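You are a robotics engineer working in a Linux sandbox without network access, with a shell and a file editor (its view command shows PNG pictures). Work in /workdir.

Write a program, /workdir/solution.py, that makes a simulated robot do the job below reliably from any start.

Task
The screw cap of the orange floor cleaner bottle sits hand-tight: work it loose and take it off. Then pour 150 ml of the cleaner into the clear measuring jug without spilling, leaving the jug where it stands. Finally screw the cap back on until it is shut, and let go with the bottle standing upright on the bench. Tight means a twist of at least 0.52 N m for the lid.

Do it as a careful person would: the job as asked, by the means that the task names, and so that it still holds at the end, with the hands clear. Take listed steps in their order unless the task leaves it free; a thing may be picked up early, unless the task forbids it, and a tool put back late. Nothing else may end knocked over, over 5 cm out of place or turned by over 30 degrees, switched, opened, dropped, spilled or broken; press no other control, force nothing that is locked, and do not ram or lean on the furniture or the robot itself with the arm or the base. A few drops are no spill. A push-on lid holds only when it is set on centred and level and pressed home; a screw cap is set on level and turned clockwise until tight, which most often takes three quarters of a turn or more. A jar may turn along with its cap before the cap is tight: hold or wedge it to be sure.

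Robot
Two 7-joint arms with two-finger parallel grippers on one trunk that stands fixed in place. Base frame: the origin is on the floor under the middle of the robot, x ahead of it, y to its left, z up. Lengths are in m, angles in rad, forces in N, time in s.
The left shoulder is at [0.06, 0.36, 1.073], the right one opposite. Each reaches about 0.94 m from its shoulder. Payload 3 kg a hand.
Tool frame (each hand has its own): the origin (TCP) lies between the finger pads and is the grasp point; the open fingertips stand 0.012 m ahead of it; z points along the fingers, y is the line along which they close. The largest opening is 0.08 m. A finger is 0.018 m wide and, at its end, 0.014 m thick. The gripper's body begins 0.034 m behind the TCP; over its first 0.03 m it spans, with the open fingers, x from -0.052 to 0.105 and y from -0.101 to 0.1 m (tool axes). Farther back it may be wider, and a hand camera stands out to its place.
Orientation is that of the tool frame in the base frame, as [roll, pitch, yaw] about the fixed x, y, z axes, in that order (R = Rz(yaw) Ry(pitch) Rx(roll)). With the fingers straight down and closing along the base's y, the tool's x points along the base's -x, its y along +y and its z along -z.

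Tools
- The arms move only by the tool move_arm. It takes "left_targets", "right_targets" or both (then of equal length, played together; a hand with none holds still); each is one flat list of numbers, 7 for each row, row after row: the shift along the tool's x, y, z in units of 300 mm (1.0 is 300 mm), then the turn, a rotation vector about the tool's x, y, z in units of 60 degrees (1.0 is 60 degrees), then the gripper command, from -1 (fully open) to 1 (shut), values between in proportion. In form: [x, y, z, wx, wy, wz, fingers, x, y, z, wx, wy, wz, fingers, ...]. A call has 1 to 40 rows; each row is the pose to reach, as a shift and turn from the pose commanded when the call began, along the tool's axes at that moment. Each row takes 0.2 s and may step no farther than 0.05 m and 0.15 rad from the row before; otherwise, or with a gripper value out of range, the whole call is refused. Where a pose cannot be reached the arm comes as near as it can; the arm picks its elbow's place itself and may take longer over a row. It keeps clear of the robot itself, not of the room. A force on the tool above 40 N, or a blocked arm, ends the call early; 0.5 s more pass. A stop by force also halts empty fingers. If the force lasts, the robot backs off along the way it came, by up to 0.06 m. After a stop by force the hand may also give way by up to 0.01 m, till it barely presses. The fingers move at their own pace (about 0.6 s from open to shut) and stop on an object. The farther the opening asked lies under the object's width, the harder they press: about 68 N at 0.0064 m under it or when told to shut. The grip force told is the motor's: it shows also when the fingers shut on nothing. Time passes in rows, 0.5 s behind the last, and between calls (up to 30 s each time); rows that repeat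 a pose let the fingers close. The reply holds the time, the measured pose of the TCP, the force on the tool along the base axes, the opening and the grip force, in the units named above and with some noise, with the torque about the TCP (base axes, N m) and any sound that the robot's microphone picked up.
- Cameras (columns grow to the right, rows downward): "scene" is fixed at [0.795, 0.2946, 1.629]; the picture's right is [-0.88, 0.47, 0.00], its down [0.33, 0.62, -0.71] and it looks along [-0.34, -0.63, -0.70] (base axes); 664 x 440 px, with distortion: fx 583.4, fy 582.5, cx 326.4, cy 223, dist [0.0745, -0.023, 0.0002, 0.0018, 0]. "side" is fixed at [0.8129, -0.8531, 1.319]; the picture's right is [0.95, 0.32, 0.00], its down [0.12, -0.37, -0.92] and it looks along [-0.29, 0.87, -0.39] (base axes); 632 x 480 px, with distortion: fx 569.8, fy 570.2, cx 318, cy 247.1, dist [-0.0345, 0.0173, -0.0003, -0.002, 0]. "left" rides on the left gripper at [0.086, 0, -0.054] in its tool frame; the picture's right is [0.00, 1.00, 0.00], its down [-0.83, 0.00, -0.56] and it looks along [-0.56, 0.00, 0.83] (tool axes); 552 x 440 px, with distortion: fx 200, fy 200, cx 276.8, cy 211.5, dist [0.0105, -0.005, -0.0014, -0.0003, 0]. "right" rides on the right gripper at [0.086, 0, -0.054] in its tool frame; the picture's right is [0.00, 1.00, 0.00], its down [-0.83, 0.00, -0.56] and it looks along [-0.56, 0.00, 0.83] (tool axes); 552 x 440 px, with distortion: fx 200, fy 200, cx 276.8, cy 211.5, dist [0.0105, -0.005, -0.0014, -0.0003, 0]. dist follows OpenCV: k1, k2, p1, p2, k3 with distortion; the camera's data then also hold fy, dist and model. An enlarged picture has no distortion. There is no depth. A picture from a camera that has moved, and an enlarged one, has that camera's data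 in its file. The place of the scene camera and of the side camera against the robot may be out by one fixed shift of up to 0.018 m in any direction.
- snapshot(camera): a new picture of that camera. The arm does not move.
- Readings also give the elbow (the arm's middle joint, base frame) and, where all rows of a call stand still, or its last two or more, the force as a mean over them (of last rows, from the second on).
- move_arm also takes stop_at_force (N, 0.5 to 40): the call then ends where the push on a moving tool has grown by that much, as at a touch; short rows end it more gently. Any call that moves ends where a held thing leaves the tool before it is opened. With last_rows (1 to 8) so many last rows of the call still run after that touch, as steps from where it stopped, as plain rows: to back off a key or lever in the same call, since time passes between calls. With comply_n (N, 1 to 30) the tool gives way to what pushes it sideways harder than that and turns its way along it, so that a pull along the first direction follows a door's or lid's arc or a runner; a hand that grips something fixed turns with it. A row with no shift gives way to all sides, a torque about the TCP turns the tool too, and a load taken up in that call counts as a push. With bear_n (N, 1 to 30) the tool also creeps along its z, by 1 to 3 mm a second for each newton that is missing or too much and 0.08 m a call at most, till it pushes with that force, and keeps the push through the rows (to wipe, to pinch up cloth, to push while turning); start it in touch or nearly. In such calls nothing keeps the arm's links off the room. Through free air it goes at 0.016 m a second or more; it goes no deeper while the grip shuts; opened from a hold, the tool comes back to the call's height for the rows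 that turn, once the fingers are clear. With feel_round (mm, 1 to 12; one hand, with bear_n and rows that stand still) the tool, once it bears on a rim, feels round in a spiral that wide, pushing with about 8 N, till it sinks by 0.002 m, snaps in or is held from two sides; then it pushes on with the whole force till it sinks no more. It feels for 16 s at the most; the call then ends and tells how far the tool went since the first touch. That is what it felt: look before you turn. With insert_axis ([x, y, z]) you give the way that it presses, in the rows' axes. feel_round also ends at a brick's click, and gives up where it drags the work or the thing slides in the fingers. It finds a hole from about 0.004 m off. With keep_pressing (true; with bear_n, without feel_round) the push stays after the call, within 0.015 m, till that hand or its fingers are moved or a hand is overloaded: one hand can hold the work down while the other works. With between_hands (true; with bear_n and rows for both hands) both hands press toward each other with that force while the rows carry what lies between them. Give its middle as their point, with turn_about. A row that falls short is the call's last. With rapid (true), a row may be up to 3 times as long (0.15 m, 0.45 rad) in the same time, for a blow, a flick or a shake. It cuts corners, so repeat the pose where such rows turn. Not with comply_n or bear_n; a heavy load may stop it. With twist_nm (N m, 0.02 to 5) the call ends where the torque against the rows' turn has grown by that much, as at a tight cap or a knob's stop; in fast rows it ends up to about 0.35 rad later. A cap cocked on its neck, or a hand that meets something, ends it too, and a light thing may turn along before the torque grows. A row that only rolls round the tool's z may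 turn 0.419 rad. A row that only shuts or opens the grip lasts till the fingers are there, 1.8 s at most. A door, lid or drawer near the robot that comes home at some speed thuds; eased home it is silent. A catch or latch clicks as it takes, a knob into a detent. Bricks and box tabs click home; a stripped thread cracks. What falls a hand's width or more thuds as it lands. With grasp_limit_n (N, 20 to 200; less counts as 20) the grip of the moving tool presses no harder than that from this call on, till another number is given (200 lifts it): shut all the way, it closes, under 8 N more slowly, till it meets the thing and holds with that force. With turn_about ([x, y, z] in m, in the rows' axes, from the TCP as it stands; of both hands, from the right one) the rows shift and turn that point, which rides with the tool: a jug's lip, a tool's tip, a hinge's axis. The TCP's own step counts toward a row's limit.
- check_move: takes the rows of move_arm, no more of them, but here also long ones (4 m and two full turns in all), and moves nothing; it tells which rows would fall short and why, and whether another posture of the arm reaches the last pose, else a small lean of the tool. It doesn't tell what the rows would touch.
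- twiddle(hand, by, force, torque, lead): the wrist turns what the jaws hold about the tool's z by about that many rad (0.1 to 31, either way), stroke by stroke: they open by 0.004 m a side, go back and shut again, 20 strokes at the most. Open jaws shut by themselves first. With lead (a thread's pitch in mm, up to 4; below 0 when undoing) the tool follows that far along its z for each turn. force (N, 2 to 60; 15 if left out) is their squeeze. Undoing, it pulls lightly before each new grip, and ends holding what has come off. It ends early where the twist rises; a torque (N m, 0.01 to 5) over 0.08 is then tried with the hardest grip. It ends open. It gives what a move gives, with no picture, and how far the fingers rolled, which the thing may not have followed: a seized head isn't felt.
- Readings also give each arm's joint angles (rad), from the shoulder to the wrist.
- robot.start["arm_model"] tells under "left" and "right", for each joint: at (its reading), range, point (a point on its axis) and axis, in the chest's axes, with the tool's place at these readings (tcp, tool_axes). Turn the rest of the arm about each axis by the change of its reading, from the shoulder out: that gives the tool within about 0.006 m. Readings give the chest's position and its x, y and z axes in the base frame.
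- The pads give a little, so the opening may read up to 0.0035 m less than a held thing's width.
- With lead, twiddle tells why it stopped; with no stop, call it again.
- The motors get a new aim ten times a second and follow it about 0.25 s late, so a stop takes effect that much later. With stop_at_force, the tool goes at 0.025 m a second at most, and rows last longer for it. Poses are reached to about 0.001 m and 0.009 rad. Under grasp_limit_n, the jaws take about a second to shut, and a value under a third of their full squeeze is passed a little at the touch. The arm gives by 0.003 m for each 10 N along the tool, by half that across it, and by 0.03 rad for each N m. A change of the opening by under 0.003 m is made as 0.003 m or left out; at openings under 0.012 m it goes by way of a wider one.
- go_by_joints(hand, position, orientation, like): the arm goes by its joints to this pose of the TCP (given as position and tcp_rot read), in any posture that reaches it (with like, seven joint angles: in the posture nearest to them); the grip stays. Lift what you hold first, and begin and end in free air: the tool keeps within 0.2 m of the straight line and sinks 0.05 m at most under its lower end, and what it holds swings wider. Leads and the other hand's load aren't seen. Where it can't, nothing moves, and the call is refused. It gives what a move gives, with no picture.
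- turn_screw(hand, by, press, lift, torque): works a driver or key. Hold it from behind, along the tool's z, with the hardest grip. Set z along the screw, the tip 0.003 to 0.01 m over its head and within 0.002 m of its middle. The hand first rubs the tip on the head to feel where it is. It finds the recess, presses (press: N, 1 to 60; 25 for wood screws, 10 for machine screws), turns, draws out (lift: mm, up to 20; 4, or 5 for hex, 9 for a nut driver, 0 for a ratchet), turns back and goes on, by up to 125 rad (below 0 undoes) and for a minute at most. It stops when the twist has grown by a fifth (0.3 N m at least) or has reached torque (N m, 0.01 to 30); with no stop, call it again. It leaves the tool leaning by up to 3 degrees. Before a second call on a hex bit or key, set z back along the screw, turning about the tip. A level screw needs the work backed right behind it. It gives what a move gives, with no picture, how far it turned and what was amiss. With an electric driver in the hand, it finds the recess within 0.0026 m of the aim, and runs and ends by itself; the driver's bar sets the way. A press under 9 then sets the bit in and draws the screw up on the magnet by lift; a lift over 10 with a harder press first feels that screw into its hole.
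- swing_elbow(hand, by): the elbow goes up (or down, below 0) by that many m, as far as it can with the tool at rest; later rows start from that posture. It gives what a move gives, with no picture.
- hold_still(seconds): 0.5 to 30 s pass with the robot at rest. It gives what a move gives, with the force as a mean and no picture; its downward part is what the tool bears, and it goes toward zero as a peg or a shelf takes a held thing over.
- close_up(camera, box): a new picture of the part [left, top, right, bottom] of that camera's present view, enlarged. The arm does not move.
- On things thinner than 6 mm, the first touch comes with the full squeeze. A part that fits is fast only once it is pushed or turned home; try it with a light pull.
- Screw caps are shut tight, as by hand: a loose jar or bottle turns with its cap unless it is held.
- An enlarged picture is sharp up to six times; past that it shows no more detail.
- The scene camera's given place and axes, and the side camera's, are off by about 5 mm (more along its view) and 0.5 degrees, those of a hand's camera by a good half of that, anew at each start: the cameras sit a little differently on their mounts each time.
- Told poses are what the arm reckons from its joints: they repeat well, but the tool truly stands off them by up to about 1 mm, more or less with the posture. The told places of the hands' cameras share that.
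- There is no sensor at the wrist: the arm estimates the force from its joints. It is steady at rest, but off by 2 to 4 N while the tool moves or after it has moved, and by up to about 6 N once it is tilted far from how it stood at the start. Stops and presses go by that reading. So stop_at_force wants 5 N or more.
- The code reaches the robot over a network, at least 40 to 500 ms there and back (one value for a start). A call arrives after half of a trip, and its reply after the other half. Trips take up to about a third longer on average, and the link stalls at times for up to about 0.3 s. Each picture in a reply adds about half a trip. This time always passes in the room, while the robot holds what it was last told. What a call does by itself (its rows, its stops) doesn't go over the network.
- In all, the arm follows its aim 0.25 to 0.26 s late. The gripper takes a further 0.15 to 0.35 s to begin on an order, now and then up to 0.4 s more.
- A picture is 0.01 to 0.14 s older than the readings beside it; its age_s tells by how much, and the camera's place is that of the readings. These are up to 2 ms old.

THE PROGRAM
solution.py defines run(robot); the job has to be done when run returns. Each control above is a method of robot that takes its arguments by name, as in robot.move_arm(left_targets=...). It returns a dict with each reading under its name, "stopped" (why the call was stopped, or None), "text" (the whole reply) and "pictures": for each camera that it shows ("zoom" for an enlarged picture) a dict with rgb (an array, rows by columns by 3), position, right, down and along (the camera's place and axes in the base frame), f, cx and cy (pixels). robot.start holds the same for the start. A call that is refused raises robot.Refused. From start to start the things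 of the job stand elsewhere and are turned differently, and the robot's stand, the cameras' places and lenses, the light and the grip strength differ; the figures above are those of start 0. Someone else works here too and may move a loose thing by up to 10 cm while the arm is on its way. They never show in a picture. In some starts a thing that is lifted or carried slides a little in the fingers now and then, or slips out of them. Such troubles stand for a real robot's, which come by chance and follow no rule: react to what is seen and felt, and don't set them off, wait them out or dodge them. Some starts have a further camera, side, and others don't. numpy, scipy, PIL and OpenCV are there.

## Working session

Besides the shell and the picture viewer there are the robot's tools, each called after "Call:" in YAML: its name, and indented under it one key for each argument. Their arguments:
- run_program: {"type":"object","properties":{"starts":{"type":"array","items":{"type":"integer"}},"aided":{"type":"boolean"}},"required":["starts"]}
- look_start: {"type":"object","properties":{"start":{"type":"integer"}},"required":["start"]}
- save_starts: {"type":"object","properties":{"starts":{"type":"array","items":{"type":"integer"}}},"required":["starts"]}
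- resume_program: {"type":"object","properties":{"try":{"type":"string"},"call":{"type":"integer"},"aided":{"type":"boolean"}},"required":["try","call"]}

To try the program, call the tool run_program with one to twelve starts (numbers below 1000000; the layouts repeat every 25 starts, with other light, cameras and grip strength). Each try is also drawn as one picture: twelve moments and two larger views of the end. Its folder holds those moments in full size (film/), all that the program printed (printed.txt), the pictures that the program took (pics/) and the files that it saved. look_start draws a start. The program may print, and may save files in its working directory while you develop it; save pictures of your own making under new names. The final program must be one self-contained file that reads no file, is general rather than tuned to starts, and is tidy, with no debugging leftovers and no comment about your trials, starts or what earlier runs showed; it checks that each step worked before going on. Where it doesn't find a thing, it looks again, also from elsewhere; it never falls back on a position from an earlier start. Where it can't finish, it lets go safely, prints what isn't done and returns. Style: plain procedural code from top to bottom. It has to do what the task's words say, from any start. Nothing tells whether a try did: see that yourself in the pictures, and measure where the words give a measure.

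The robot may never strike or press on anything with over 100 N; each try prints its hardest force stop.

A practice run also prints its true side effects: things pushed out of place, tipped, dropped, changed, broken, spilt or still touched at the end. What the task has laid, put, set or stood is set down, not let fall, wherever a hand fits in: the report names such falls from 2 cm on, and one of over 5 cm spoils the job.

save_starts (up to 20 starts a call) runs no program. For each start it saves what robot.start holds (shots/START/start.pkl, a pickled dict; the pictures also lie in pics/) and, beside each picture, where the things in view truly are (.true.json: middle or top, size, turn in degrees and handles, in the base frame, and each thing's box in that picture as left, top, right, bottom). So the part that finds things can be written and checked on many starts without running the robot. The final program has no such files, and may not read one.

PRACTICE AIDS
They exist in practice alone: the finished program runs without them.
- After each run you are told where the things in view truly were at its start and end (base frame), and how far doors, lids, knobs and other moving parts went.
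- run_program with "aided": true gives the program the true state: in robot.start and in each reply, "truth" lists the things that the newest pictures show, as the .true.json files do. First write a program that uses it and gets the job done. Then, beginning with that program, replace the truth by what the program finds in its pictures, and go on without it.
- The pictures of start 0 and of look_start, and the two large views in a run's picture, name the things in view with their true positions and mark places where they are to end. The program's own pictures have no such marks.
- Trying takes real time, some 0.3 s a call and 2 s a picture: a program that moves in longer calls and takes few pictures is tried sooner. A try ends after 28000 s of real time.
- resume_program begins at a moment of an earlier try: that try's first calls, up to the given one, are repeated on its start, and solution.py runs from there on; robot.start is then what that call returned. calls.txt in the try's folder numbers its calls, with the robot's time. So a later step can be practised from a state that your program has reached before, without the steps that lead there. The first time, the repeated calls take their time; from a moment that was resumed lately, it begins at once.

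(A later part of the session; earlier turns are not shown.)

```bash
cd /workdir; ls; cat runs/032_start15/log.txt | head -60; cat runs/032_start15/calls.txt | head -60
```

```text
__pycache__
b1.py
build.sh
c1.py
c2.py
c3.py
c4.py
c5.py
cal1.py
cal2.py
data.py
e1.py
e10.py
e11.py
e2.py
e3.py
e4.py
e5.py
e6.py
e7.py
e8.py
e9.py
ed.py
g1.py
geo.py
jug1.py
k2.py
k3.py
kin.py
lib0.py
liq1.py
m1.py
mk.py
mont.py
mounts.pkl
off.py
pics
runs
shots
show.sh
sm.py
sm.sh
solution.py
src
src_v1
src_v2
start0
t1.py
t_head.py
tab.py
v
vw.py
L t=0 p=[0.469, 0.2712, 1.159] F=[0.0, 0.0, 0.0] Tz=0.00 w=0.0800 q=[0.1, -0.4, 0.1, 2.3, 0.1, 1.3, 0.2] 
R t=0 p=[0.6505, -0.1773, 1.2231] F=[0.0, 0.0, 0.0] Tz=0.00 w=0.0800 q=[0.2, 0.2, 0.1, 1.4, -0.0, 1.5, 0.3] 
R t=1 p=[0.6, -0.25, 1.2003] F=[0.8, 0.5, -0.3] Tz=0.00 w=0.0800 q=[0.2, -0.1, 0.0, 1.9, -0.0, 1.2, 0.2] 
L t=3 p=[0.5999, 0.2204, 1.2] F=[-1.2, -1.3, 1.0] Tz=0.04 w=0.0800 q=[0.1, -0.1, 0.2, 1.9, -0.0, 1.2, 0.3] 
# 1 edge 0.608
R t=4 p=[0.6, -0.2496, 1.1994] F=[0.4, -0.2, 0.7] Tz=0.10 w=0.0800 q=[0.2, -0.1, 0.0, 1.9, -0.0, 1.2, 0.2] 
# 2 jug? [0.713, -0.085, 0.76] 0.5515
# 3 jug [0.714, -0.084, 0.76] 0.5939 OFF [2.4, -2.5]
# 4 bottle? [0.678, 0.082, 0.76] 0.9081
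# 5 bottle [0.6719, 0.0841, 0.76] -1.2996 0.91 OFF [-3.1, 2.1, 0.0] yaw -0 tilt 0.0/0
R t=6 p=[0.5998, -0.2501, 1.1998] F=[0.0, 0.3, 0.9] Tz=-0.01 w=0.0800 q=[0.2, -0.1, 0.0, 1.9, -0.0, 1.2, 0.2] 
R t=9 p=[0.5493, -0.35, 1.12] F=[2.9, -1.3, 1.5] Tz=-0.07 w=0.0800 q=[0.3, -0.3, 0.1, 2.6, -1.8, 1.2, -0.8] 
L t=11 p=[0.6716, 0.0838, 1.0996] F=[0.4, -0.1, 1.0] Tz=-0.07 w=0.0800 q=[0.2, 0.4, 0.3, 1.5, -0.1, 1.3, 0.1] 
L t=12 p=[0.6721, 0.0846, 1.0918] F=[-2.0, -0.7, 1.0] Tz=-0.05 w=0.0800 q=[0.2, 0.4, 0.3, 1.5, -0.1, 1.3, 0.1] 
# 6 bottle [0.6728, 0.0856, 0.76] -1.2865 0.7335 OFF [-2.2, 3.6, 0.0] yaw 0 tilt 0.0/0
L t=13 p=[0.6729, 0.0851, 1.0456] F=[0.4, -0.8, 1.3] Tz=-0.08 w=0.0800 q=[0.2, 0.4, 0.3, 1.6, -0.1, 1.2, 0.1] 
# 7 bottle [0.6731, 0.0864, 0.76] -1.2815 0.7733 OFF [-1.9, 4.4, 0.0] yaw 1 tilt 0.0/0
L t=16 p=[0.6736, 0.0865, 1.0011] F=[-1.6, 0.2, 0.8] Tz=-0.03 w=0.0800 q=[0.2, 0.5, 0.3, 1.6, -0.1, 1.1, 0.1] 
# 8 bottle [0.6732, 0.0865, 0.76] -1.2664 0.7974 OFF [-1.8, 4.5, 0.0] yaw 1 tilt 0.0/0
L t=17 p=[0.6734, 0.086, 1.0011] F=[-1.8, -0.8, 3.0] Tz=-0.01 w=0.0381 q=[0.2, 0.5, 0.3, 1.6, -0.1, 1.1, 0.1] 
L t=18 p=[0.6727, 0.0869, 1.0131] F=[-0.9, -1.4, -5.2] Tz=-0.07 w=0.0381 q=[0.2, 0.4, 0.3, 1.6, -0.1, 1.1, 0.1] 
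L t=21 p=[0.6744, 0.2158, 1.0147] F=[-1.0, -1.6, -5.5] Tz=-0.10 w=0.0379 q=[0.0, 0.3, 0.2, 1.8, -0.1, 1.0, -0.1] 
L t=22 p=[0.6932, 0.2151, 1.0144] F=[-0.5, 0.0, -3.7] Tz=0.08 w=0.0379 q=[0.0, 0.4, 0.2, 1.7, -0.1, 1.1, -0.2] 
L t=26 p=[0.6939, 0.2157, 1.0139] F=[-0.8, -0.3, -4.8] Tz=0.00 w=0.0379 q=[0.2, 0.4, 0.0, 1.7, -0.0, 1.1, 1.1] 
L t=28 p=[0.6942, 0.2158, 1.0027] F=[0.0, -0.4, -1.7] Tz=0.09 w=0.0379 q=[0.2, 0.4, 0.0, 1.7, -0.0, 1.0, 1.1] stopped in row 8 (left hand): the force on the tool changed by as much as was asked; the commanded pose now li
L t=30 p=[0.6938, 0.2155, 1.003] F=[-0.8, -1.1, 0.4] Tz=0.09 w=0.0796 q=[0.2, 0.4, 0.0, 1.7, -0.0, 1.0, 1.1] 
L t=32 p=[0.6939, 0.216, 1.0819] F=[-1.7, -0.2, -4.5] Tz=-0.19 w=0.0796 q=[0.2, 0.3, 0.0, 1.6, -0.0, 1.2, 1.1] 
# 9 bottle [0.6914, 0.2129, 0.76] -0.158 0.0631 OFF [9.4, -19.1, -79.0] yaw -6 tilt 0.0/1
# 10 bottle? [0.696, 0.334, 0.76] 0.8807
# 11 bottle [0.6836, 0.296, 0.76] -0.1531 0.2692 OFF [1.6, 64.0, -79.0] yaw -6 tilt 0.0/1
L t=33 p=[0.694, 0.2157, 1.1191] F=[-2.2, -0.8, -4.9] Tz=-0.05 w=0.0796 q=[0.2, 0.3, 0.0, 1.6, -0.0, 1.3, 1.1] 
L t=36 p=[0.5795, 0.22, 1.2019] F=[-1.6, -0.8, 1.2] Tz=0.00 w=0.0796 q=[0.2, -0.2, 0.1, 2.0, -0.0, 1.2, 0.3]  EXTRA {'heard': 'thud, thud'}
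# 12 bottle? [0.618, 0.346, 0.76] 0.5512
# 13 bottle [0.6097, 0.3393, 0.76] -0.7377 0.1701 OFF [-97.3, -53.7, 93.0] yaw -19 tilt 0.0/90
L t=39 p=[0.5799, 0.4501, 1.2] F=[-1.3, -0.7, -1.1] Tz=0.09 w=0.0796 q=[0.0, -0.2, -0.2, 2.0, -0.0, 1.2, -0.2] 
# 14 bottle? [0.63, 0.436, 0.76] 0.5747
# 15 bottle [0.6124, 0.4297, 0.76] 0.2952 0.1635 OFF [-94.6, 36.7, 93.0] yaw 40 tilt 0.0/90
L t=43 p=[0.5804, 0.0204, 1.1996] F=[-0.8, 0.4, 0.0] Tz=-0.03 w=0.0796 q=[0.3, 0.1, 0.3, 1.7, -0.1, 1.2, 0.7] 
# 16 bottle? [0.618, 0.256, 0.76] 0.5134
# 17 bottle [0.6295, 0.2568, 0.76] 1.5347 0.2857 OFF [-77.5, -136.2, 93.0] yaw -69 tilt 0.0/90
# 17 TROUBLE the bottle is not to be seen standing on the bench
L t=44 p=[0.5806, 0.0204, 1.1993] F=[-0.7, -0.2, -0.5] Tz=-0.04 w=0.0796 q=[0.3, 0.1, 0.3, 1.7, -0.1, 1.2, 0.7] 
1 1.4 s move_arm
2 1.4 s snapshot
3 3.2 s move_arm
4 3.3 s snapshot
5 3.4 s close_up
6 4.2 s move_arm
7 4.2 s close_up
8 4.7 s close_up
9 4.8 s close_up
10 5.0 s close_up
11 5.9 s move_arm
12 9.0 s go_by_joints
13 11.1 s move_arm
14 11.9 s move_arm
15 11.9 s close_up
16 12.9 s move_arm
17 13.0 s close_up
18 15.7 s move_arm
19 15.8 s close_up
20 17.2 s move_arm
21 18.2 s move_arm
22 21.3 s move_arm
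23 22.3 s move_arm
24 26.1 s move_arm
25 28.3 s move_arm
26 30.0 s move_arm
27 31.9 s move_arm
28 32.0 s close_up
29 32.1 s close_up
30 32.2 s close_up
31 33.3 s move_arm
32 36.1 s move_arm
33 36.1 s close_up
34 36.2 s close_up
35 38.7 s move_arm
36 38.8 s close_up
37 38.9 s close_up
38 43.0 s move_arm
39 43.0 s close_up
40 43.1 s close_up
41 44.1 s move_arm
```

```bash
cd /workdir; wc -l src/*; cat src/a_head.py src/b_move.py
```

```text
   50 src/a_head.py
  147 src/aided.py
  127 src/b_move.py
  190 src/c_see.py
  118 src/d_find.py
  707 src/e_job.py
   33 src/z_dev.py
 1372 total
"""Unscrew the floor cleaner's cap, pour 150 ml into the measuring jug, screw the cap back on.

The left hand stands the bottle near the bench's front edge and works the cap. The right hand
holds the bottle and pours, while the left hand's camera reads the level in the jug.
Things are found by fitting their known shapes to the hand cameras' pictures.
"""
import cv2
import numpy as np
from scipy.ndimage import map_coordinates
from scipy.spatial.transform import Rotation

DOSE_ML = 150.0
TIGHT_NM = 0.8
BENCH_Z = 0.76
UP = np.array([0.0, 0.0, 1.0])
DOWN = np.pi / 2
OPEN, AJAR, SHUT = -1.0, -0.45, 1.0
LEFT_SHOULDER = np.array([0.06, 0.36, BENCH_Z])
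RIGHT_SHOULDER = np.array([0.06, -0.36, BENCH_Z])

# The things of the job. A profile's rows are height, two half widths and squareness.
BODY_PROFILE = [(0.0, 0.0445, 0.0257, 2.56), (0.006, 0.0493, 0.0306, 2.56), (0.152, 0.0493, 0.0306, 2.56),
                (0.16, 0.0486, 0.0303, 2.55), (0.168, 0.0464, 0.0295, 2.53), (0.18, 0.0399, 0.0268, 2.45),
                (0.21, 0.0226, 0.0195, 2.18), (0.217, 0.018, 0.0173, 2.05), (0.224, 0.0168, 0.0168, 2)]
NECK_PROFILE = [(0.234, 0.0168, 0.0168, 2)]
CAP_PROFILE = [(0.0008, 0.0195, 0.0195, 2), (0.0233, 0.0187, 0.0187, 2)]
CAP_SEAT_Z, CAP_H = 0.228, 0.024    # the shut cap's lower rim over the bench, and its height
LIP = np.array([0.0, 0.017, 0.245])  # where the cleaner leaves the bottle, in the bottle's axes
JUG_H, JUG_FOOT_R, JUG_RIM_R = 0.145, 0.0485, 0.059
JUG_FLOOR_Z, JUG_FLOOR_R, JUG_TAPER = 0.003, 0.0474, 0.07

# Where the hands take hold, and what they read when they have.
CAP_GRIP_Z = 0.0142                 # over the cap's lower rim
BODY_GRIP = np.array([-0.0165, 0.0, 0.10])  # as deep as the palm allows
CARRY_Z = 0.22                      # the open bottle's foot on its way, well over the jug
CAP_SPOT = np.array([0.05, 0.195, 0.0])  # where the cap waits, from the bottle
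OVER_CAP = (-1.5, DOWN)             # the left hand's heading and pitch there
CAP_WIDTHS, BODY_WIDTHS = (0.02, 0.048), (0.03, 0.066)
GENTLE_N, HARD_N = 30, 200

AIM = {}                            # hand: its pose, as (position, axes)
FINGERS = {}                        # hand: gripper value last commanded
GRIP = {}                           # hand: its pose in the frame of the bottle that it holds
CAMERA = {}                         # hand: its camera's lens, mount and colour cast


class Trouble(Exception):
    """A step that could not be done."""


# ---------------------------------------------------------------- poses and moves

def turn(vector):
    return Rotation.from_rotvec(vector).as_matrix()


def turn_between(a, b):
    """Rotation vector from axes a to axes b, in the axes a."""
    return Rotation.from_matrix(a.T @ b).as_rotvec()


def chain(a, b):
    """The pose b, given in the frame of pose a, in the frame that a is given in."""
    return a[0] + a[1] @ b[0], a[1] @ b[1]


def inverse(pose):
    return -pose[1].T @ pose[0], pose[1].T


def ahead(heading):
    return np.array([np.cos(heading), np.sin(heading), 0.0])


def heading_of(vector):
    return float(np.arctan2(vector[1], vector[0]))


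def above(place, height=0.0):
    return np.array([place[0], place[1], BENCH_Z + height])


def apart(a, b):
    """Level distance between two places."""
    return float(np.hypot(a[0] - b[0], a[1] - b[1]))


def upright(place, yaw=0.0, height=0.0):
    return above(place, height), turn(yaw * UP)


def yaw_of(pose):
    return heading_of(pose[1][:, 0])


def lean_of(pose):
    return float(np.arccos(np.clip(pose[1][2, 2], -1, 1)))


def tool_axes(heading, pitch, roll=0.0):
    """Fingers toward heading and pitch below the level; without roll the camera is beneath."""
    level = np.array([[0.0, 0.0, 1.0], [0.0, 1.0, 0.0], [-1.0, 0.0, 0.0]])
    return turn(heading * UP) @ turn([0.0, pitch, 0.0]) @ level @ turn(roll * UP)


def read_pose(reply, hand):
    AIM[hand] = (np.array(reply[hand + "_position"]),
                 Rotation.from_euler("xyz", reply[hand + "_tcp_rot"]).as_matrix())
    log(hand, reply)  #DEV
    return reply


def play(robot, hand, poses, **options):
    """Run through the poses, one row each; ends at the first stop."""
    for first in range(0, len(poses), 40):
        origin, axes = AIM[hand]
        rows = [np.r_[axes.T @ (p - origin) / 0.3, turn_between(axes, r) / (np.pi / 3), FINGERS[hand]]
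                for p, r in poses[first:first + 40]]
        reply = read_pose(robot.move_arm(**{hand + "_targets": np.concatenate(rows).tolist()}, **options), hand)
        if reply["stopped"]:
            break
    return reply


def line(start, goal, step, swing):
    """Poses from start to goal that begin and end gently."""
    spin = turn_between(start[1], goal[1])
    count = int(np.ceil(1.5 * max(np.linalg.norm(goal[0] - start[0]) / step, np.linalg.norm(spin) / swing)))
    shares = np.linspace(0.0, 1.0, max(count, 1) + 1)[1:]
    return [(start[0] + s * (goal[0] - start[0]), start[1] @ turn(s * spin))
            for s in shares ** 2 * (3 - 2 * shares)]


def move(robot, hand, position, axes=None, step=0.03, swing=0.12, **options):
    goal = (np.array(position, float), AIM[hand][1] if axes is None else axes)
    return play(robot, hand, line(AIM[hand], goal, step, swing), **options)


def travel(robot, hand, position, axes=None, step=0.04, swing=0.13):
    """A move through free air that has to arrive."""
    axes = AIM[hand][1] if axes is None else axes
    for _ in range(4):
        reply = move(robot, hand, position, axes, step, swing)
        if "force" in (reply["stopped"] or ""):
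            raise Trouble(f"the {hand} hand met something on its way")
        if "left the tool" in (reply["stopped"] or ""):
            raise Trouble(f"the {hand} hand lost what it held")
        if np.linalg.norm(AIM[hand][0] - position) < 0.004 and np.linalg.norm(turn_between(AIM[hand][1], axes)) < 0.03:
            return reply
    raise Trouble(f"the {hand} hand does not reach {np.round(position, 2)}")


def rise(robot, hand, height, **pace):
    """Straight up to that height over the bench, if the hand is lower."""
    if AIM[hand][0][2] < BENCH_Z + height - 0.003:
        travel(robot, hand, above(AIM[hand][0], height), **pace)


def feel_down(robot, hand, depth, force):
    """Lower the hand till it or its load meets something; tells whether it did."""
    return "force" in (move(robot, hand, AIM[hand][0] - depth * UP, step=0.003, stop_at_force=force)["stopped"] or "")


def set_fingers(robot, hand, value, force=HARD_N):
    """Open or shut the hand where it is; gives the opening."""
    FINGERS[hand] = value
    return play(robot, hand, [AIM[hand]], grasp_limit_n=force)[hand + "_width"]


def holds_cap(robot, force=GENTLE_N):
    return CAP_WIDTHS[0] < set_fingers(robot, "left", SHUT, force) < CAP_WIDTHS[1]


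def holds_body(robot, force=GENTLE_N):
    return BODY_WIDTHS[0] < set_fingers(robot, "right", SHUT, force) < BODY_WIDTHS[1]
```

```bash
cd /workdir; cat src/e_job.py
```

```text
# ---------------------------------------------------------------- finding the things

def bench_places(edge, step):
    return grid([edge + 0.18, 0.0], [0.17, 0.62], step)


def sight_jug(robot, hand, guess):
    """The jug's place from a close look around guess, or None."""
    view = look(robot, hand, above(guess, JUG_H / 2), 0.14)
    place, _ = spot_jug(view, grid(guess, 0.024, 0.003), 0.002)
    place, score = spot_jug(view, grid(place, 0.004, 0.001), 0.001)
    log("jug", place, score, off("jug", place))  #DEV
    return place if score > 0.42 else None


def find_jug(robot, hand, edge, viewpoints):
    for viewpoint in viewpoints:
        travel(robot, hand, *viewpoint)
        view = look(robot, hand)
        places = bench_places(edge, 0.005)
        for _ in range(3):
            guess, score = spot_jug(view, places, 0.003)
            log("jug?", guess, score)  #DEV
            place = sight_jug(robot, hand, guess)
            if place is not None:
                return place
            places = places[np.linalg.norm(places - guess, axis=1) > 0.04]
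    raise Trouble("the jug is not to be seen")


def sight_bottle(robot, bottle, solid=SHUT_BOTTLE, reach=0.012):
    """The standing bottle's pose from a close look where it should be, or None."""
    view = look(robot, "left", above(bottle[0], 0.17), 0.14)
    pose, share = fit_standing(view, solid, [bottle], reach)
    log("bottle", pose[0], yaw_of(pose), share, off("bottle", pose))  #DEV
    return pose if share > 0.6 else None


def find_bottle(robot, edge):
    """Look for the standing bottle from where the left hand is, then from other places."""
    for y in (None, 0.22, 0.45, 0.02):
        if y is not None:
            rise(robot, "left", 0.36)
            travel(robot, "left", [0.58, y, 1.2], tool_axes(0.0, 1.4))
        guess, score = spot_bottle(look(robot, "left"), bench_places(edge, 0.006))
        log("bottle?", guess, score)  #DEV
        if score > 0.5:
            view = look(robot, "left", above(guess, 0.14), 0.2)
            pose, share = fit_standing(view, SHUT_BOTTLE, [upright(guess, k * np.pi / 4) for k in range(4)], 0.02)
            log("bottle", pose[0], yaw_of(pose), share, off("bottle", pose))  #DEV
            if share > 0.65:
                return pose
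    raise Trouble("the bottle is not to be seen standing on the bench")


def find_cap(robot, edge, station):
    """Look for the cap on the bench, from over where it should be and then from other places."""
    places = bench_places(edge, 0.004)
    for y, heading in ((0.25, -1.5), (0.4, -1.5), (0.0, 0.0), (0.0, 1.2), (0.15, -2.6)):
        rise(robot, "left", 0.31)
        move(robot, "left", above(station + [0.0, y, 0.0], 0.33), tool_axes(heading, DOWN))
        seen, score = spot_cap(look(robot, "left"), places[places[:, 1] > station[1] - 0.22])
        log("cap?", seen, score)  #DEV
        if score > 0.45:
            return seen
    raise Trouble("the cap is not to be seen on the bench")


def sight_cap(robot, guess):
    """From a close look: the cap's place on the bench and the way that its top faces; or None.

    The two ends of a cap on its side are not told apart.
    """
    view = look(robot, "left", above(guess, CAP_H / 2), 0.06)
    standing, share = fit_standing(view, CAP, [upright(guess)], 0.012)
    lying, other = fit_standing(view, LYING_CAP, [upright(guess, k * np.pi / 4) for k in range(4)], 0.012)
    log("cap", standing[0], share, off("cap", standing), "lying", lying[0], yaw_of(lying), other, _T["lid"]["tilt"])  #DEV
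    if max(share, other) < 0.7:
        return None
    if other > share + 0.05:
        return lying[0], lying[1][:, 0]
    return standing[0], -UP if is_hollow(view, standing[0]) else UP


def seat_of(bottle):
    return bottle[0] + CAP_SEAT_Z * bottle[1][:, 2]


def look_from_both_sides(robot, seat):
    views = []
    rise(robot, "left", 0.31)
    for heading in (1.2, -1.2):
        travel(robot, "left", above(seat, 0.31), tool_axes(heading, DOWN))
        views.append(look(robot, "left", above(seat, 0.195), 0.1))
    return views


def fit_neck(views, bottle, solid):
    """The bottle's pose, exact at its neck, and the error of the camera's mount, which two sides give away."""
    pose, share, error = fit_pose(views, solid, bottle, [0.006, 0.006, 0.0003], [0.008, 0.008, 0.1], 0.008,
                                  pivot=CAP_SEAT_Z * UP, mount=1.0)
    log("neck", seat_of(pose), lean_of(pose), share, error, off("bottle", pose))  #DEV
    if share < 0.5:
        raise Trouble("the bottle's neck is not where it should be")
    return pose, error


def fit_cap_on_neck(views, seat):
    """The middle of the cap's lower rim, if the cap is on the neck or rests on its mouth; else None."""
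    pose, share, _ = max((fit_pose(views, CAP, (seat + lift * UP, np.eye(3)), 0.005, 0.0, 0.007)
                          for lift in (0.001, 0.02)), key=lambda fit: fit[1])
    log("onneck", pose[0], share, off("cap", pose))  #DEV
    return pose[0] if share > 0.5 and pose[0][2] > seat[2] - 0.004 else None


def survey(robot):
    """Look the bench over; gives its front edge, the jug's place and the bottle's pose."""
    for hand in ("right", "left") if AIM["left"][0][1] > 0.2 else ("left", "right"):
        travel(robot, hand, [0.6, 0.22 if hand == "left" else -0.25, 1.2], tool_axes(0.0, 1.4))
        learn_camera(robot, hand)
    edge = front_edge(look(robot, "right"))
    log("edge", edge)  #DEV
    jug = find_jug(robot, "right", edge, [([x, y, 1.2], tool_axes(0.0, 1.4))
                                          for x, y in ((0.6, -0.25), (0.68, -0.05), (0.68, -0.45))])
    return edge, jug, find_bottle(robot, edge)


# ---------------------------------------------------------------- the bottle

def turn_right_hand_level(robot):
    """Bring the right arm into the posture, fingers level and camera up, in which it can pour."""
    travel(robot, "right", [0.6, -0.25, 1.2], tool_axes(0.0, 1.4))
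    angles = Rotation.from_matrix(tool_axes(-0.8, 0.07, np.pi)).as_euler("xyz")
    reply = read_pose(robot.go_by_joints(hand="right", position=[0.55, -0.35, 1.12], orientation=angles.tolist(),
                                         like=[1.0, 0.6, -0.8, 2.1, -1.6, 0.95, -0.5]), "right")
    if reply["stopped"]:
        raise Trouble(f"the right arm was stopped: {reply['stopped']}")


def station_for(edge, jug):
    """Where both hands reach the bottle, clear of the jug."""
    return above([edge + 0.085, np.clip(jug[1] + 0.3, 0.1, 0.23)])


def cap_grasp(bottle):
    """The left hand's pose on the shut cap; the farther off it is, the more the hand leans."""
    out = bottle[0] - LEFT_SHOULDER
    pitch = np.interp(np.linalg.norm(out), [0.745, 0.746, 0.8, 0.85, 0.9, 0.93], np.radians([90, 80, 70, 57, 42, 33]))
    return above(bottle[0], CAP_SEAT_Z + CAP_H / 2 + 0.001), tool_axes(heading_of(out), pitch)


def draw_back(robot, hand, distance):
    position, axes = AIM[hand]
    travel(robot, hand, position - distance * axes[:, 2] + 0.3 * distance * np.hypot(*axes[:2, 2]) * UP, step=0.02)


def take_by_cap(robot, bottle):
    """Shut the left hand on the cap, looking on the way. Gives the bottle's pose, or None with the hand clear."""
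    for distance in (0.09, 0.045):
        position, axes = cap_grasp(bottle)
        hover = position - distance * axes[:, 2] + 0.3 * distance * np.hypot(*axes[:2, 2]) * UP
        if distance > 0.05:
            rise(robot, "left", 0.34)
            travel(robot, "left", above(hover, max(0.34, hover[2] - BENCH_Z)), axes)
        travel(robot, "left", hover, axes)
        bottle = sight_bottle(robot, bottle)
        if bottle is None:
            return None
    position, _ = cap_grasp(bottle)
    if not move(robot, "left", position, step=0.008, stop_at_force=8)["stopped"]:
        seen = sight_bottle(robot, bottle)
        if seen is not None and apart(seen[0], position) < 0.008 and holds_cap(robot, HARD_N):
            return seen
    set_fingers(robot, "left", OPEN)
    draw_back(robot, "left", 0.08)
    return None


def carry_by_cap(robot, bottle, station):
    """Carry the bottle just over the bench to the station, turn it as far as the wrist allows, and let go."""
    turnable = np.pi if AIM["left"][1][2, 2] < -0.99 else 0.4
    yaw = yaw_of(bottle)
    goals = [upright(bottle[0], yaw, 0.013), upright([bottle[0][0], max(bottle[0][1], station[1])], yaw, 0.013),
             upright(station, yaw, 0.013), upright(station, yaw - np.clip(yaw, -turnable, turnable), 0.013)]
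    grip = chain(inverse(bottle), AIM["left"])
    for goal in goals:
        if move(robot, "left", *chain(goal, grip), step=0.015)["stopped"]:
            break
    else:
        feel_down(robot, "left", 0.018, 6)
    bottle = chain(AIM["left"], inverse(grip))
    set_fingers(robot, "left", OPEN)
    draw_back(robot, "left", 0.08)
    return upright(bottle[0], yaw_of(bottle))


def body_grasp(bottle, short=0.0):
    return chain(bottle, (BODY_GRIP - [short, 0.0, 0.0], tool_axes(0.0, 0.0, np.pi)))


def still_there(robot, bottle):
    seen = sight_bottle(robot, bottle)
    return seen is not None and apart(seen[0], bottle[0]) < 0.006


def take_by_body(robot, bottle):
    """Shut the right hand on the bottle's flat sides, the left watching. Tells whether it holds it."""
    position, axes = body_grasp(bottle, short=0.006)
    back = -ahead(yaw_of(bottle))
    travel(robot, "right", position + 0.17 * back + 0.15 * UP, axes)
    travel(robot, "right", position + 0.08 * back)
    if (still_there(robot, bottle) and not move(robot, "right", position, step=0.01, stop_at_force=8)["stopped"]
            and still_there(robot, bottle) and holds_body(robot, HARD_N)):
        GRIP["right"] = chain(inverse(bottle), AIM["right"])
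        return True
    set_fingers(robot, "right", OPEN)
    travel(robot, "right", position + 0.09 * back, step=0.02)
    travel(robot, "right", position + 0.17 * back + 0.15 * UP)
    return False


def secure_bottle(robot, edge, jug, bottle):
    """Stand the bottle at the station and take it in the right hand; gives its pose."""
    station = station_for(edge, jug)
    for _ in range(10):
        if apart(bottle[0], station) < 0.02 and abs(yaw_of(bottle)) < 0.15:
            rise(robot, "left", 0.31)
            travel(robot, "left", above(bottle[0], 0.31), tool_axes(1.2, DOWN))
            bottle = sight_bottle(robot, bottle)
            if bottle is not None and take_by_body(robot, bottle):
                return bottle
            bottle = None
        else:
            bottle = take_by_cap(robot, bottle)
            if bottle is not None:
                bottle = sight_bottle(robot, carry_by_cap(robot, bottle, station))
        if bottle is None:
            bottle = find_bottle(robot, edge)
    raise Trouble("the bottle could not be brought into the right hand")


def held_bottle():
    return chain(AIM["right"], inverse(GRIP["right"]))


def carry_bottle(robot, bottle):
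    travel(robot, "right", *chain(bottle, GRIP["right"]), step=0.025)


def sight_grip(robot):
    """Look how the open bottle lies in the right hand; gives how far it has slid toward the fingertips or down."""
    bottle = held_bottle()
    view = without_hand(look(robot, "left", bottle[0] + 0.11 * bottle[1][:, 2], 0.19), "right")
    fits = [fit_pose([view], OPEN_BOTTLE, chain(bottle, (-sunk * UP, np.eye(3))), [0.005, 0.001, 0.01],
                     [0.005, 0.1, 0.02], 0.015, pivot=GRIP["right"][0] + sunk * UP) for sunk in np.arange(7) * 0.02]
    pose, share, _ = max(fits, key=lambda fit: fit[1] + 0.15 * (fit is fits[0]))
    log("grip", chain(inverse(pose), AIM["right"])[0], turn_between(bottle[1], pose[1]), share, off("held", pose))  #DEV
    if share < 0.4:
        raise Trouble("the bottle is not to be seen in the right hand")
    GRIP["right"] = chain(inverse(pose), AIM["right"])
    return float(np.linalg.norm((GRIP["right"][0] - BODY_GRIP) * [1, 0, 1 / 3]))


def stand_by(robot, station):
    """The left hand to where it sees the bottle's flat side at the station."""
    rise(robot, "left", 0.34)
    travel(robot, "left", above(station + [0.02, 0.22, 0.0], 0.36), tool_axes(-1.5, 1.0))


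def grip_anew(robot, force):
    """Let the bottle settle on the bench and take it again, deep in the hand; gives its pose."""
    bottle = upright(held_bottle()[0], yaw_of(held_bottle()))
    set_fingers(robot, "right", OPEN)
    for short in (0.006, 0.0):
        robot.hold_still(seconds=0.5)
        bottle = sight_bottle(robot, bottle, OPEN_BOTTLE) or sight_bottle(robot, bottle, OPEN_BOTTLE, reach=0.04)
        if bottle is None:
            raise Trouble("the bottle does not stand between the right hand's fingers")
        travel(robot, "right", *body_grasp(bottle, short), step=0.008, swing=0.05)
    if not holds_body(robot, force):
        raise Trouble("the right hand finds no bottle")
    GRIP["right"] = chain(inverse(bottle), AIM["right"])
    return bottle


def stand_bottle(robot, station):
    """Set the open bottle down upright at the station, looking how it lies in the hand on the way."""
    stand_by(robot, station)
    if apart(held_bottle()[0], station) > 0.05:
        carry_bottle(robot, upright(station, 0.0, CARRY_Z))
    touched = False
    for _ in range(8):
        if not holds_body(robot):
            return
        sight_grip(robot)
        height = held_bottle()[0][2] - BENCH_Z
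        if touched and height < 0.006:
            return
        move(robot, "right", *chain(upright(station, 0.0, max(height, 0.005)), GRIP["right"]), step=0.01)
        touched = feel_down(robot, "right", height + 0.015 if height < 0.09 else height - 0.06, 8)
    raise Trouble("the bottle does not meet the bench")


def lift_bottle(robot, station):
    """Take the standing bottle anew and lift it higher than the jug; where it slides, stand it down and begin again."""
    stand_by(robot, station)
    for allowed in np.linspace(0.0045, 0.012, 7):
        grip_anew(robot, GENTLE_N)
        for height in (0.03, 0.11, CARRY_Z):
            move(robot, "right", above(AIM["right"][0], BODY_GRIP[2] + height), step=0.02)
            if not holds_body(robot) or sight_grip(robot) > allowed:
                log("ODD regrip", height)  #DEV
                break
        else:
            return
        stand_bottle(robot, station)
    raise Trouble("the bottle keeps sliding in the right hand")


# ---------------------------------------------------------------- the cap

def twiddle(robot, **how):
    """Turn the cap stroke by stroke; tells why that ended."""
    return read_pose(robot.twiddle(hand="left", force=30, **how), "left")["stopped"] or ""


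def unwind(robot):
    """Roll the left wrist, fingers down, back to the middle of its range."""
    roll = robot.hold_still(seconds=0.5)["left_joint angles"][6]
    position, axes = AIM["left"]
    shares = np.linspace(0, 1, int(abs(roll) / 0.13) + 2)[1:]
    play(robot, "left", [(position, axes @ turn(share * roll * UP)) for share in shares])

< truncated lines 334-366 >
...          move(robot, "left", AIM["left"][0], AIM["left"][1] @ turn(-0.7 * UP), swing=0.08)
            if ("come off" in twiddle(robot, by=-14, lead=-3) and holds_cap(robot)
                    and carry_cap(robot, above(rim, 0.275), step=0.006)):
                unwind(robot)
                return True
        leave_cap(robot)
        rim = fit_cap_on_neck(look_from_both_sides(robot, rim), above(rim, CAP_SEAT_Z))
        if rim is None:
            return False
    raise Trouble("the cap does not come off")


def carry_cap(robot, position, axes=None, step=0.03):
    """Tells whether the cap arrived in the hand; if not, the hand is left open."""
    if not move(robot, "left", position, axes, step)["stopped"] and holds_cap(robot):
        return True
    set_fingers(robot, "left", OPEN)
    return False


def wipe_finger(robot, heading):
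    """Rub off on the bench a cap that clings to an open finger."""
    move(robot, "left", above(AIM["left"][0], 0.03), tool_axes(heading, DOWN - 0.3))
    feel_down(robot, "left", 0.018, 5)
    move(robot, "left", AIM["left"][0] - 0.02 * ahead(heading), step=0.005)


def lay_cap(robot, spot, heading, pitch):
    """Set the cap down on the bench, and feel whether it has left the fingers."""
    axes = tool_axes(heading, pitch)
    if carry_cap(robot, above(spot, AIM["left"][0][2] - BENCH_Z), axes) and carry_cap(robot, above(spot, 0.042)):
        for attempt in range(4):
            feel_down(robot, "left", AIM["left"][0][2] - BENCH_Z - 0.012, 5)
            set_fingers(robot, "left", OPEN)
            if attempt:
                log("ODD wipe")  #DEV
                wipe_finger(robot, heading)
            move(robot, "left", AIM["left"][0] + 0.04 * UP, axes, step=0.01)
            if not holds_cap(robot):
                break
        set_fingers(robot, "left", OPEN)
    rise(robot, "left", 0.12)
    move(robot, "left", AIM["left"][0], tool_axes(heading, DOWN))


def cap_handling(edge, place, top):
    """The left hand's heading and pitch for taking the cap as it lies, and for laying it down again.

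    The hand leans out for a cap that is far off. It tips one that is not upright over by a quarter turn.
    """
    standing = top[2] > 0.5
    if min(0.76 - apart(place, LEFT_SHOULDER), edge + 0.19 - place[0]) < (0.0 if standing else 0.04):
        return (heading_of(place - LEFT_SHOULDER) - np.pi, DOWN + 0.75), (-2.7, DOWN + 0.75)
    if standing:
        return OVER_CAP, OVER_CAP
    return ((heading_of(top) + 0.9) % np.pi - 0.9 - np.pi, DOWN - 0.37), (-2.7, DOWN + 1.05)


def hover_over_cap(robot, edge, place, heading, pitch):
    """Bring the open left hand down toward the cap; gives what a close look shows from there."""
    rise(robot, "left", 0.31)
    for way in (OVER_CAP[0], heading):
        move(robot, "left", above([edge + 0.085, place[1]], 0.31), tool_axes(way, DOWN))
    axes = tool_axes(heading, pitch)
    travel(robot, "left", above(place, CAP_GRIP_Z) - 0.075 * axes[:, 2], axes)
    return sight_cap(robot, place)


def pick_cap(robot, edge, place, heading, pitch):
    """Take the cap up from the bench; tells whether the hand has it."""
    height = CAP_GRIP_Z if pitch == DOWN else 0.018
    seen = hover_over_cap(robot, edge, place, heading, pitch)
    if seen is not None:
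        travel(robot, "left", above(seen[0], height) - 0.04 * AIM["left"][1][:, 2])
        seen = sight_cap(robot, seen[0])
    if seen is None:
        return False
    move(robot, "left", above(seen[0], height), step=0.006, stop_at_force=8)
    holds_cap(robot)
    return carry_cap(robot, above(seen[0], 0.1), step=0.015)


def ready_cap(robot, edge, station):
    """See to it that the cap stands upright, within reach and clear of the station; gives its place."""
    for _ in range(12):
        place = find_cap(robot, edge, station)
        seen = hover_over_cap(robot, edge, place, *cap_handling(edge, place, UP)[0])
        if seen is None:
            continue
        place = seen[0]
        take, lay = cap_handling(edge, *seen)
        if take == OVER_CAP and place[1] > station[1] + 0.16:
            return place
        log("ODD tidy", seen[0], seen[1])  #DEV
        if pick_cap(robot, edge, place, *take):
            lay_cap(robot, station + CAP_SPOT * [lay == OVER_CAP, 1, 1], *lay)
    raise Trouble("the cap cannot be stood upright on the bench")


def set_cap_on(robot, seat):
    """Carry the cap to the neck and slide it on, centred and level, however it lies in the fingers."""
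    if not carry_cap(robot, above(AIM["left"][0], 0.285)):
        return
    for _ in range(3):
        if not carry_cap(robot, above(seat, 0.285), tool_axes(-0.6, DOWN)):
            return
        cap = (AIM["left"][0] - CAP_GRIP_Z * UP, turn(-0.6 * UP))
        cap, share, _ = fit_pose([look(robot, "left", cap[0] + 0.008 * UP, 0.05)], CAP, cap, [0.003, 0.0003, 0.004],
                                 [0.005, 0.15, 0], 0.008, pivot=CAP_GRIP_Z * UP)
        log("inhand", cap[0] - AIM["left"][0], lean_of(cap), share, off("cap", cap))  #DEV
        grip = chain(inverse(cap), AIM["left"])
        on_neck = chain(upright(seat, yaw_of(cap), CAP_SEAT_Z), grip)
        if not carry_cap(robot, on_neck[0] + 0.028 * UP, on_neck[1], step=0.005):
            return
        feel_down(robot, "left", 0.03, 6)
        if AIM["left"][0][2] > on_neck[0][2] + 0.008:
            log("ONRIM")  #DEV
            play(robot, "left", [AIM["left"]] * 2, bear_n=8, feel_round=4)
        if AIM["left"][0][2] < on_neck[0][2] + 0.008:
            return
        move(robot, "left", above(AIM["left"][0], 0.285), step=0.01)
    raise Trouble("the cap does not slide onto the neck")


def fetch_cap(robot, edge, jug):
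    """With the bottle in the air by the jug: make the cap ready, stand the bottle down and take the cap up.

    Gives the bottle's pose.
    """
    station = station_for(edge, jug)
    place = ready_cap(robot, edge, station)
    stand_bottle(robot, station)
    bottle = grip_anew(robot, HARD_N)
    bottle, _ = fit_neck(look_from_both_sides(robot, seat_of(bottle)), bottle, OPEN_BOTTLE)
    if pick_cap(robot, edge, place, *OVER_CAP):
        set_cap_on(robot, seat_of(bottle))
    return bottle


def close_bottle(robot, edge, jug, shut_height):
    """Screw the cap on till it is tight and as low as when it was shut; gives the bottle's pose."""
    bottle = fetch_cap(robot, edge, jug)
    tight = False
    for _ in range(16):
        leave_cap(robot)
        if tight:
            set_fingers(robot, "right", OPEN)  # lets the bottle settle
            holds_body(robot, HARD_N)
        rim = fit_cap_on_neck(look_from_both_sides(robot, seat_of(bottle)), seat_of(bottle))
        if rim is None:
            tight = False
            lift_bottle(robot, station_for(edge, jug))
            carry_bottle(robot, tipped(jug, 0))
            bottle = fetch_cap(robot, edge, jug)
        elif tight:
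            bottle, tight = upright(rim, yaw_of(bottle)), False
            if rim[2] < shut_height + 0.0015:
                return bottle
            log("ODD high")  #DEV
            if unscrew(robot, rim):
                set_cap_on(robot, seat_of(bottle))
        elif reach_round_cap(robot, rim):
            if rim[2] < shut_height + 0.008:
                tight = "rose" in twiddle(robot, by=16, lead=3, torque=TIGHT_NM)
            elif holds_cap(robot):
                set_cap_on(robot, seat_of(bottle))
    raise Trouble("the cap does not go back on tight")


# ---------------------------------------------------------------- pouring

def tipped(jug, degrees):
    """The bottle's pose when it is tipped that far to its left, with its lip over the jug."""
    heading = heading_of(jug - RIGHT_SHOULDER) - np.radians(50)
    axes = turn(-np.radians(degrees) * ahead(heading)) @ turn(heading * UP)
    short = np.interp(degrees, [0, 40, 55, 75, 90], [0.08, 0.06, 0.03, 0.02, 0.016])
    height = np.interp(degrees, [0, 40, 55, 75, 85, 95], [CARRY_Z + LIP[2], 0.345, 0.275, 0.195, 0.18, 0.172])
    return above(jug, height) - short * ahead(heading + np.pi / 2) - axes @ LIP, axes


def tip_through(robot, jug, angles):
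    poses = [chain(tipped(jug, angle), GRIP["right"]) for angle in angles]
    reply = play(robot, "right", line(AIM["right"], poses[0], 0.02, 0.08) + poses[1:])
    if reply["stopped"]:
        raise Trouble(f"the right hand was stopped over the jug: {reply['stopped']}")


def tip(robot, jug, degrees, pace=2.5):
    """Tip the bottle on or back to that angle, by pace degrees a row."""
    now = np.degrees(lean_of(held_bottle()))
    tip_through(robot, jug, np.linspace(now, degrees, int(abs(degrees - now) / pace) + 2)[1:])


def watch_pose(edge, jug, high):
    """The left hand's pose, within its reach, from which it sees the jug from above its rim or from its side."""
    x = np.clip(jug[0], edge + 0.09, edge + 0.14)
    eye = above([x, max(jug[1] + 0.25, LEFT_SHOULDER[1] - np.sqrt(0.82 ** 2 - (x - LEFT_SHOULDER[0]) ** 2))])
    if high:
        return above(eye, 0.36), tool_axes(heading_of(jug - eye), 0.9)
    return above(eye, 0.1 + 0.4 * apart(jug, eye)), tool_axes(heading_of(jug - eye), 0.55)


def come_to_jug(robot, edge, jug):
    """Both hands to the jug, wherever it stands by now, with the bottle well held; gives the jug's place."""
    for _ in range(8):
        carry_bottle(robot, tipped(jug, 0))
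        rise(robot, "left", 0.34)
        travel(robot, "left", *watch_pose(edge, jug, True))
        seen = sight_jug(robot, "left", jug)
        if seen is None or apart(seen, jug) > 0.015:
            position, axes = AIM["left"]
            jug = find_jug(robot, "left", edge, [(position + [x, y, 0.0], axes) for x, y in ((0, 0.05), (-0.1, 0.1), (0, 0.2))])
            stand_by(robot, station_for(edge, jug))
        elif sight_grip(robot) > 0.01:
            log("ODD slid")  #DEV
            stand_bottle(robot, station_for(edge, jug))
            lift_bottle(robot, station_for(edge, jug))
        else:
            travel(robot, "left", *watch_pose(edge, jug, False))
            return jug
    raise Trouble("the bottle cannot be brought over the jug")


def jug_picture(robot, jug):
    robot.hold_still(seconds=0.5)
    return look(robot, "left", above(jug, 0.02), 0.06)


def tip_till_it_runs(robot, jug):
    """Tip the bottle, watching it and the jug, till the first of the cleaner shows.

    Gives that angle and a picture of the empty jug; or None, where the jug or the bottle has shifted.
    """
    empty = None
    for degrees in np.r_[35, 55, 62, 68:84:3, 84.5:110:1.5]:
        seen = sight_jug(robot, "left", jug)
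        if seen is None or apart(seen, jug) > 0.025 or (degrees > 35 and sight_grip(robot) > 0.015):
            return None
        tip(robot, jug, degrees, pace=2.5 if degrees < 60 else 1.0)
        if degrees < 60:
            empty = jug_picture(robot, jug)
        elif read_jug(jug_picture(robot, jug), empty, jug) > 0.5:
            return degrees, empty
    raise Trouble("nothing comes out of the bottle")


def dose(robot, jug, degrees, empty):
    """Keep a thin stream running till the dose is near, then top it up in short dips; gives the ml."""
    poured = flow = 0.0
    while poured + 1.5 * flow < DOSE_ML - 12 and degrees < 120:
        if flow < 5:
            degrees += 0.5
            tip(robot, jug, degrees)
        before, poured = poured, read_jug(jug_picture(robot, jug), empty, jug)
        flow = max(poured - before, 0)
        log("pour", degrees, poured)  #DEV
    tip(robot, jug, degrees - 4)
    for _ in range(20):
        robot.hold_still(seconds=2)
        before, poured = poured, read_jug(jug_picture(robot, jug), empty, jug)
        log("back", poured, degrees)  #DEV
        if poured > DOSE_ML - 3:
            break
        degrees += 0.3 * (poured < before + 3) + (poured - before) / 50
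        tip_through(robot, jug, degrees - np.r_[2.5, 1, np.zeros(int(np.clip((DOSE_ML - poured) / 2, 3, 8))), 2, 4])
    return poured


def pour(robot, edge, jug):
    """Pour the dose and right the bottle again; gives the jug's place and the ml."""
    for _ in range(4):
        jug = come_to_jug(robot, edge, jug)
        try:
            running = tip_till_it_runs(robot, jug)
            if running is not None:
                return jug, dose(robot, jug, *running)
        finally:
            tip(robot, jug, 0)
            look(robot, "left", above(jug, 0.06), 0.1)  #DEV
    raise Trouble("the jug and the bottle do not stay in place")


# ---------------------------------------------------------------- the job

def let_go(robot, station):
    """Set down whatever the hands hold and take them away."""
    try:
        if FINGERS["left"] == SHUT and holds_cap(robot):
            feel_down(robot, "left", AIM["left"][0][2] - BENCH_Z - 0.013, 6)
        set_fingers(robot, "left", OPEN)
        rise(robot, "left", 0.4)
        if FINGERS["right"] == SHUT:
            if holds_body(robot) and held_bottle()[0][2] > BENCH_Z + 0.004:
                if held_bottle()[0][2] > BENCH_Z + 0.1:
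                    stand_by(robot, station)
                    carry_bottle(robot, upright(station, 0.0, CARRY_Z))
                feel_down(robot, "right", AIM["right"][0][2] - BENCH_Z - 0.09, 8)
            set_fingers(robot, "right", OPEN)
            draw_back(robot, "right", 0.1)
    except (Trouble, robot.Refused) as trouble:
        print(f"The hands could not be cleared: {trouble}.")


def run(robot):
    for hand in ("left", "right"):
        read_pose(robot.start, hand)
        FINGERS[hand] = OPEN
    undone = ["take the cap off", f"pour {DOSE_ML:.0f} ml", "screw the cap back on"]
    edge = jug = None
    try:
        edge, jug, bottle = survey(robot)
        turn_right_hand_level(robot)
        bottle = secure_bottle(robot, edge, jug, bottle)

        bottle, rim = study_cap(robot, bottle)
        if unscrew(robot, rim):
            lay_cap(robot, bottle[0] + CAP_SPOT, *OVER_CAP)
        undone.remove("take the cap off")

        lift_bottle(robot, bottle[0])
        try:
            jug, poured = pour(robot, edge, jug)
            print(f"The jug holds {poured:.0f} ml.")
            log("POURED", poured)  #DEV
            if abs(poured - DOSE_ML) < 15:
                undone.remove(f"pour {DOSE_ML:.0f} ml")
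        except (Trouble, robot.Refused) as trouble:
            print(f"Pouring failed: {trouble}.")
            log("TROUBLE", trouble)  #DEV

        bottle = close_bottle(robot, edge, jug, rim[2])
        undone.remove("screw the cap back on")
        set_fingers(robot, "right", OPEN)
        draw_back(robot, "right", 0.12)
        if sight_bottle(robot, bottle) is None:
            undone.append("leave the bottle standing")
        rise(robot, "left", 0.42)
    except (Trouble, robot.Refused) as trouble:
        print(f"Stopped: {trouble}.")
        log("TROUBLE", trouble)  #DEV
        let_go(robot, None if jug is None else station_for(edge, jug))
    print("Not done: " + ", ".join(undone) + "." if undone else "Done.")
```

```bash
cd /workdir; sed -n 330,372p src/e_job.py; cat vw.py; python vw.py 032_start15 8 9 10 11
```

```text
    position, axes = AIM["left"]
    shares = np.linspace(0, 1, int(abs(roll) / 0.13) + 2)[1:]
    play(robot, "left", [(position, axes @ turn(share * roll * UP)) for share in shares])


def reach_round_cap(robot, rim):
    """Lower the open left hand round the cap on the bottle; tells whether it got there."""
    travel(robot, "left", rim + 0.055 * UP, tool_axes(-0.6, DOWN))
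    return not move(robot, "left", rim + CAP_GRIP_Z * UP, step=0.008, stop_at_force=8)["stopped"]


def leave_cap(robot):
    """Open the left hand over the bottle, no wider than needed, and take it up."""
    set_fingers(robot, "left", AJAR)
    rise(robot, "left", 0.31, step=0.02)
    set_fingers(robot, "left", OPEN)
    unwind(robot)


def study_cap(robot, bottle):
    """Calibrate the left camera on the shut cap, from far and near; gives the bottle's pose and the cap's rim."""
    views = look_from_both_sides(robot, seat_of(bottle))
    bottle, _ = fit_neck(views, bottle, SHUT_BOTTLE)
    reach_round_cap(robot, seat_of(bottle))
    near = look(robot, "left", above(bottle[0], 0.22), 0.06)
    bottle, CAMERA["left"]["error"] = fit_neck(views + [near], bottle, SHUT_BOTTLE)
    rim = fit_cap_on_neck([remounted(view, CAMERA["left"]["error"]) for view in views], seat_of(bottle))
    if rim is None:
        raise Trouble("the cap is not to be seen on the bottle")
    return bottle, rim


def unscrew(robot, rim):
    """Work the cap loose and lift it off the neck; tells whether the hand still has it."""
    for _ in range(4):
        if reach_round_cap(robot, rim) and holds_cap(robot, HARD_N):
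            move(robot, "left", AIM["left"][0], AIM["left"][1] @ turn(-0.7 * UP), swing=0.08)
            if ("come off" in twiddle(robot, by=-14, lead=-3) and holds_cap(robot)
                    and carry_cap(robot, above(rim, 0.275), step=0.006)):
                unwind(robot)
                return True
        leave_cap(robot)
        rim = fit_cap_on_neck(look_from_both_sides(robot, rim), above(rim, CAP_SEAT_Z))
from off import *; import sys
run=sys.argv[1]; ims=[image(pic(run,int(n))) for n in sys.argv[2:]]
mont(ims,'v/a.png',min(4,len(ims)),400,320)
```

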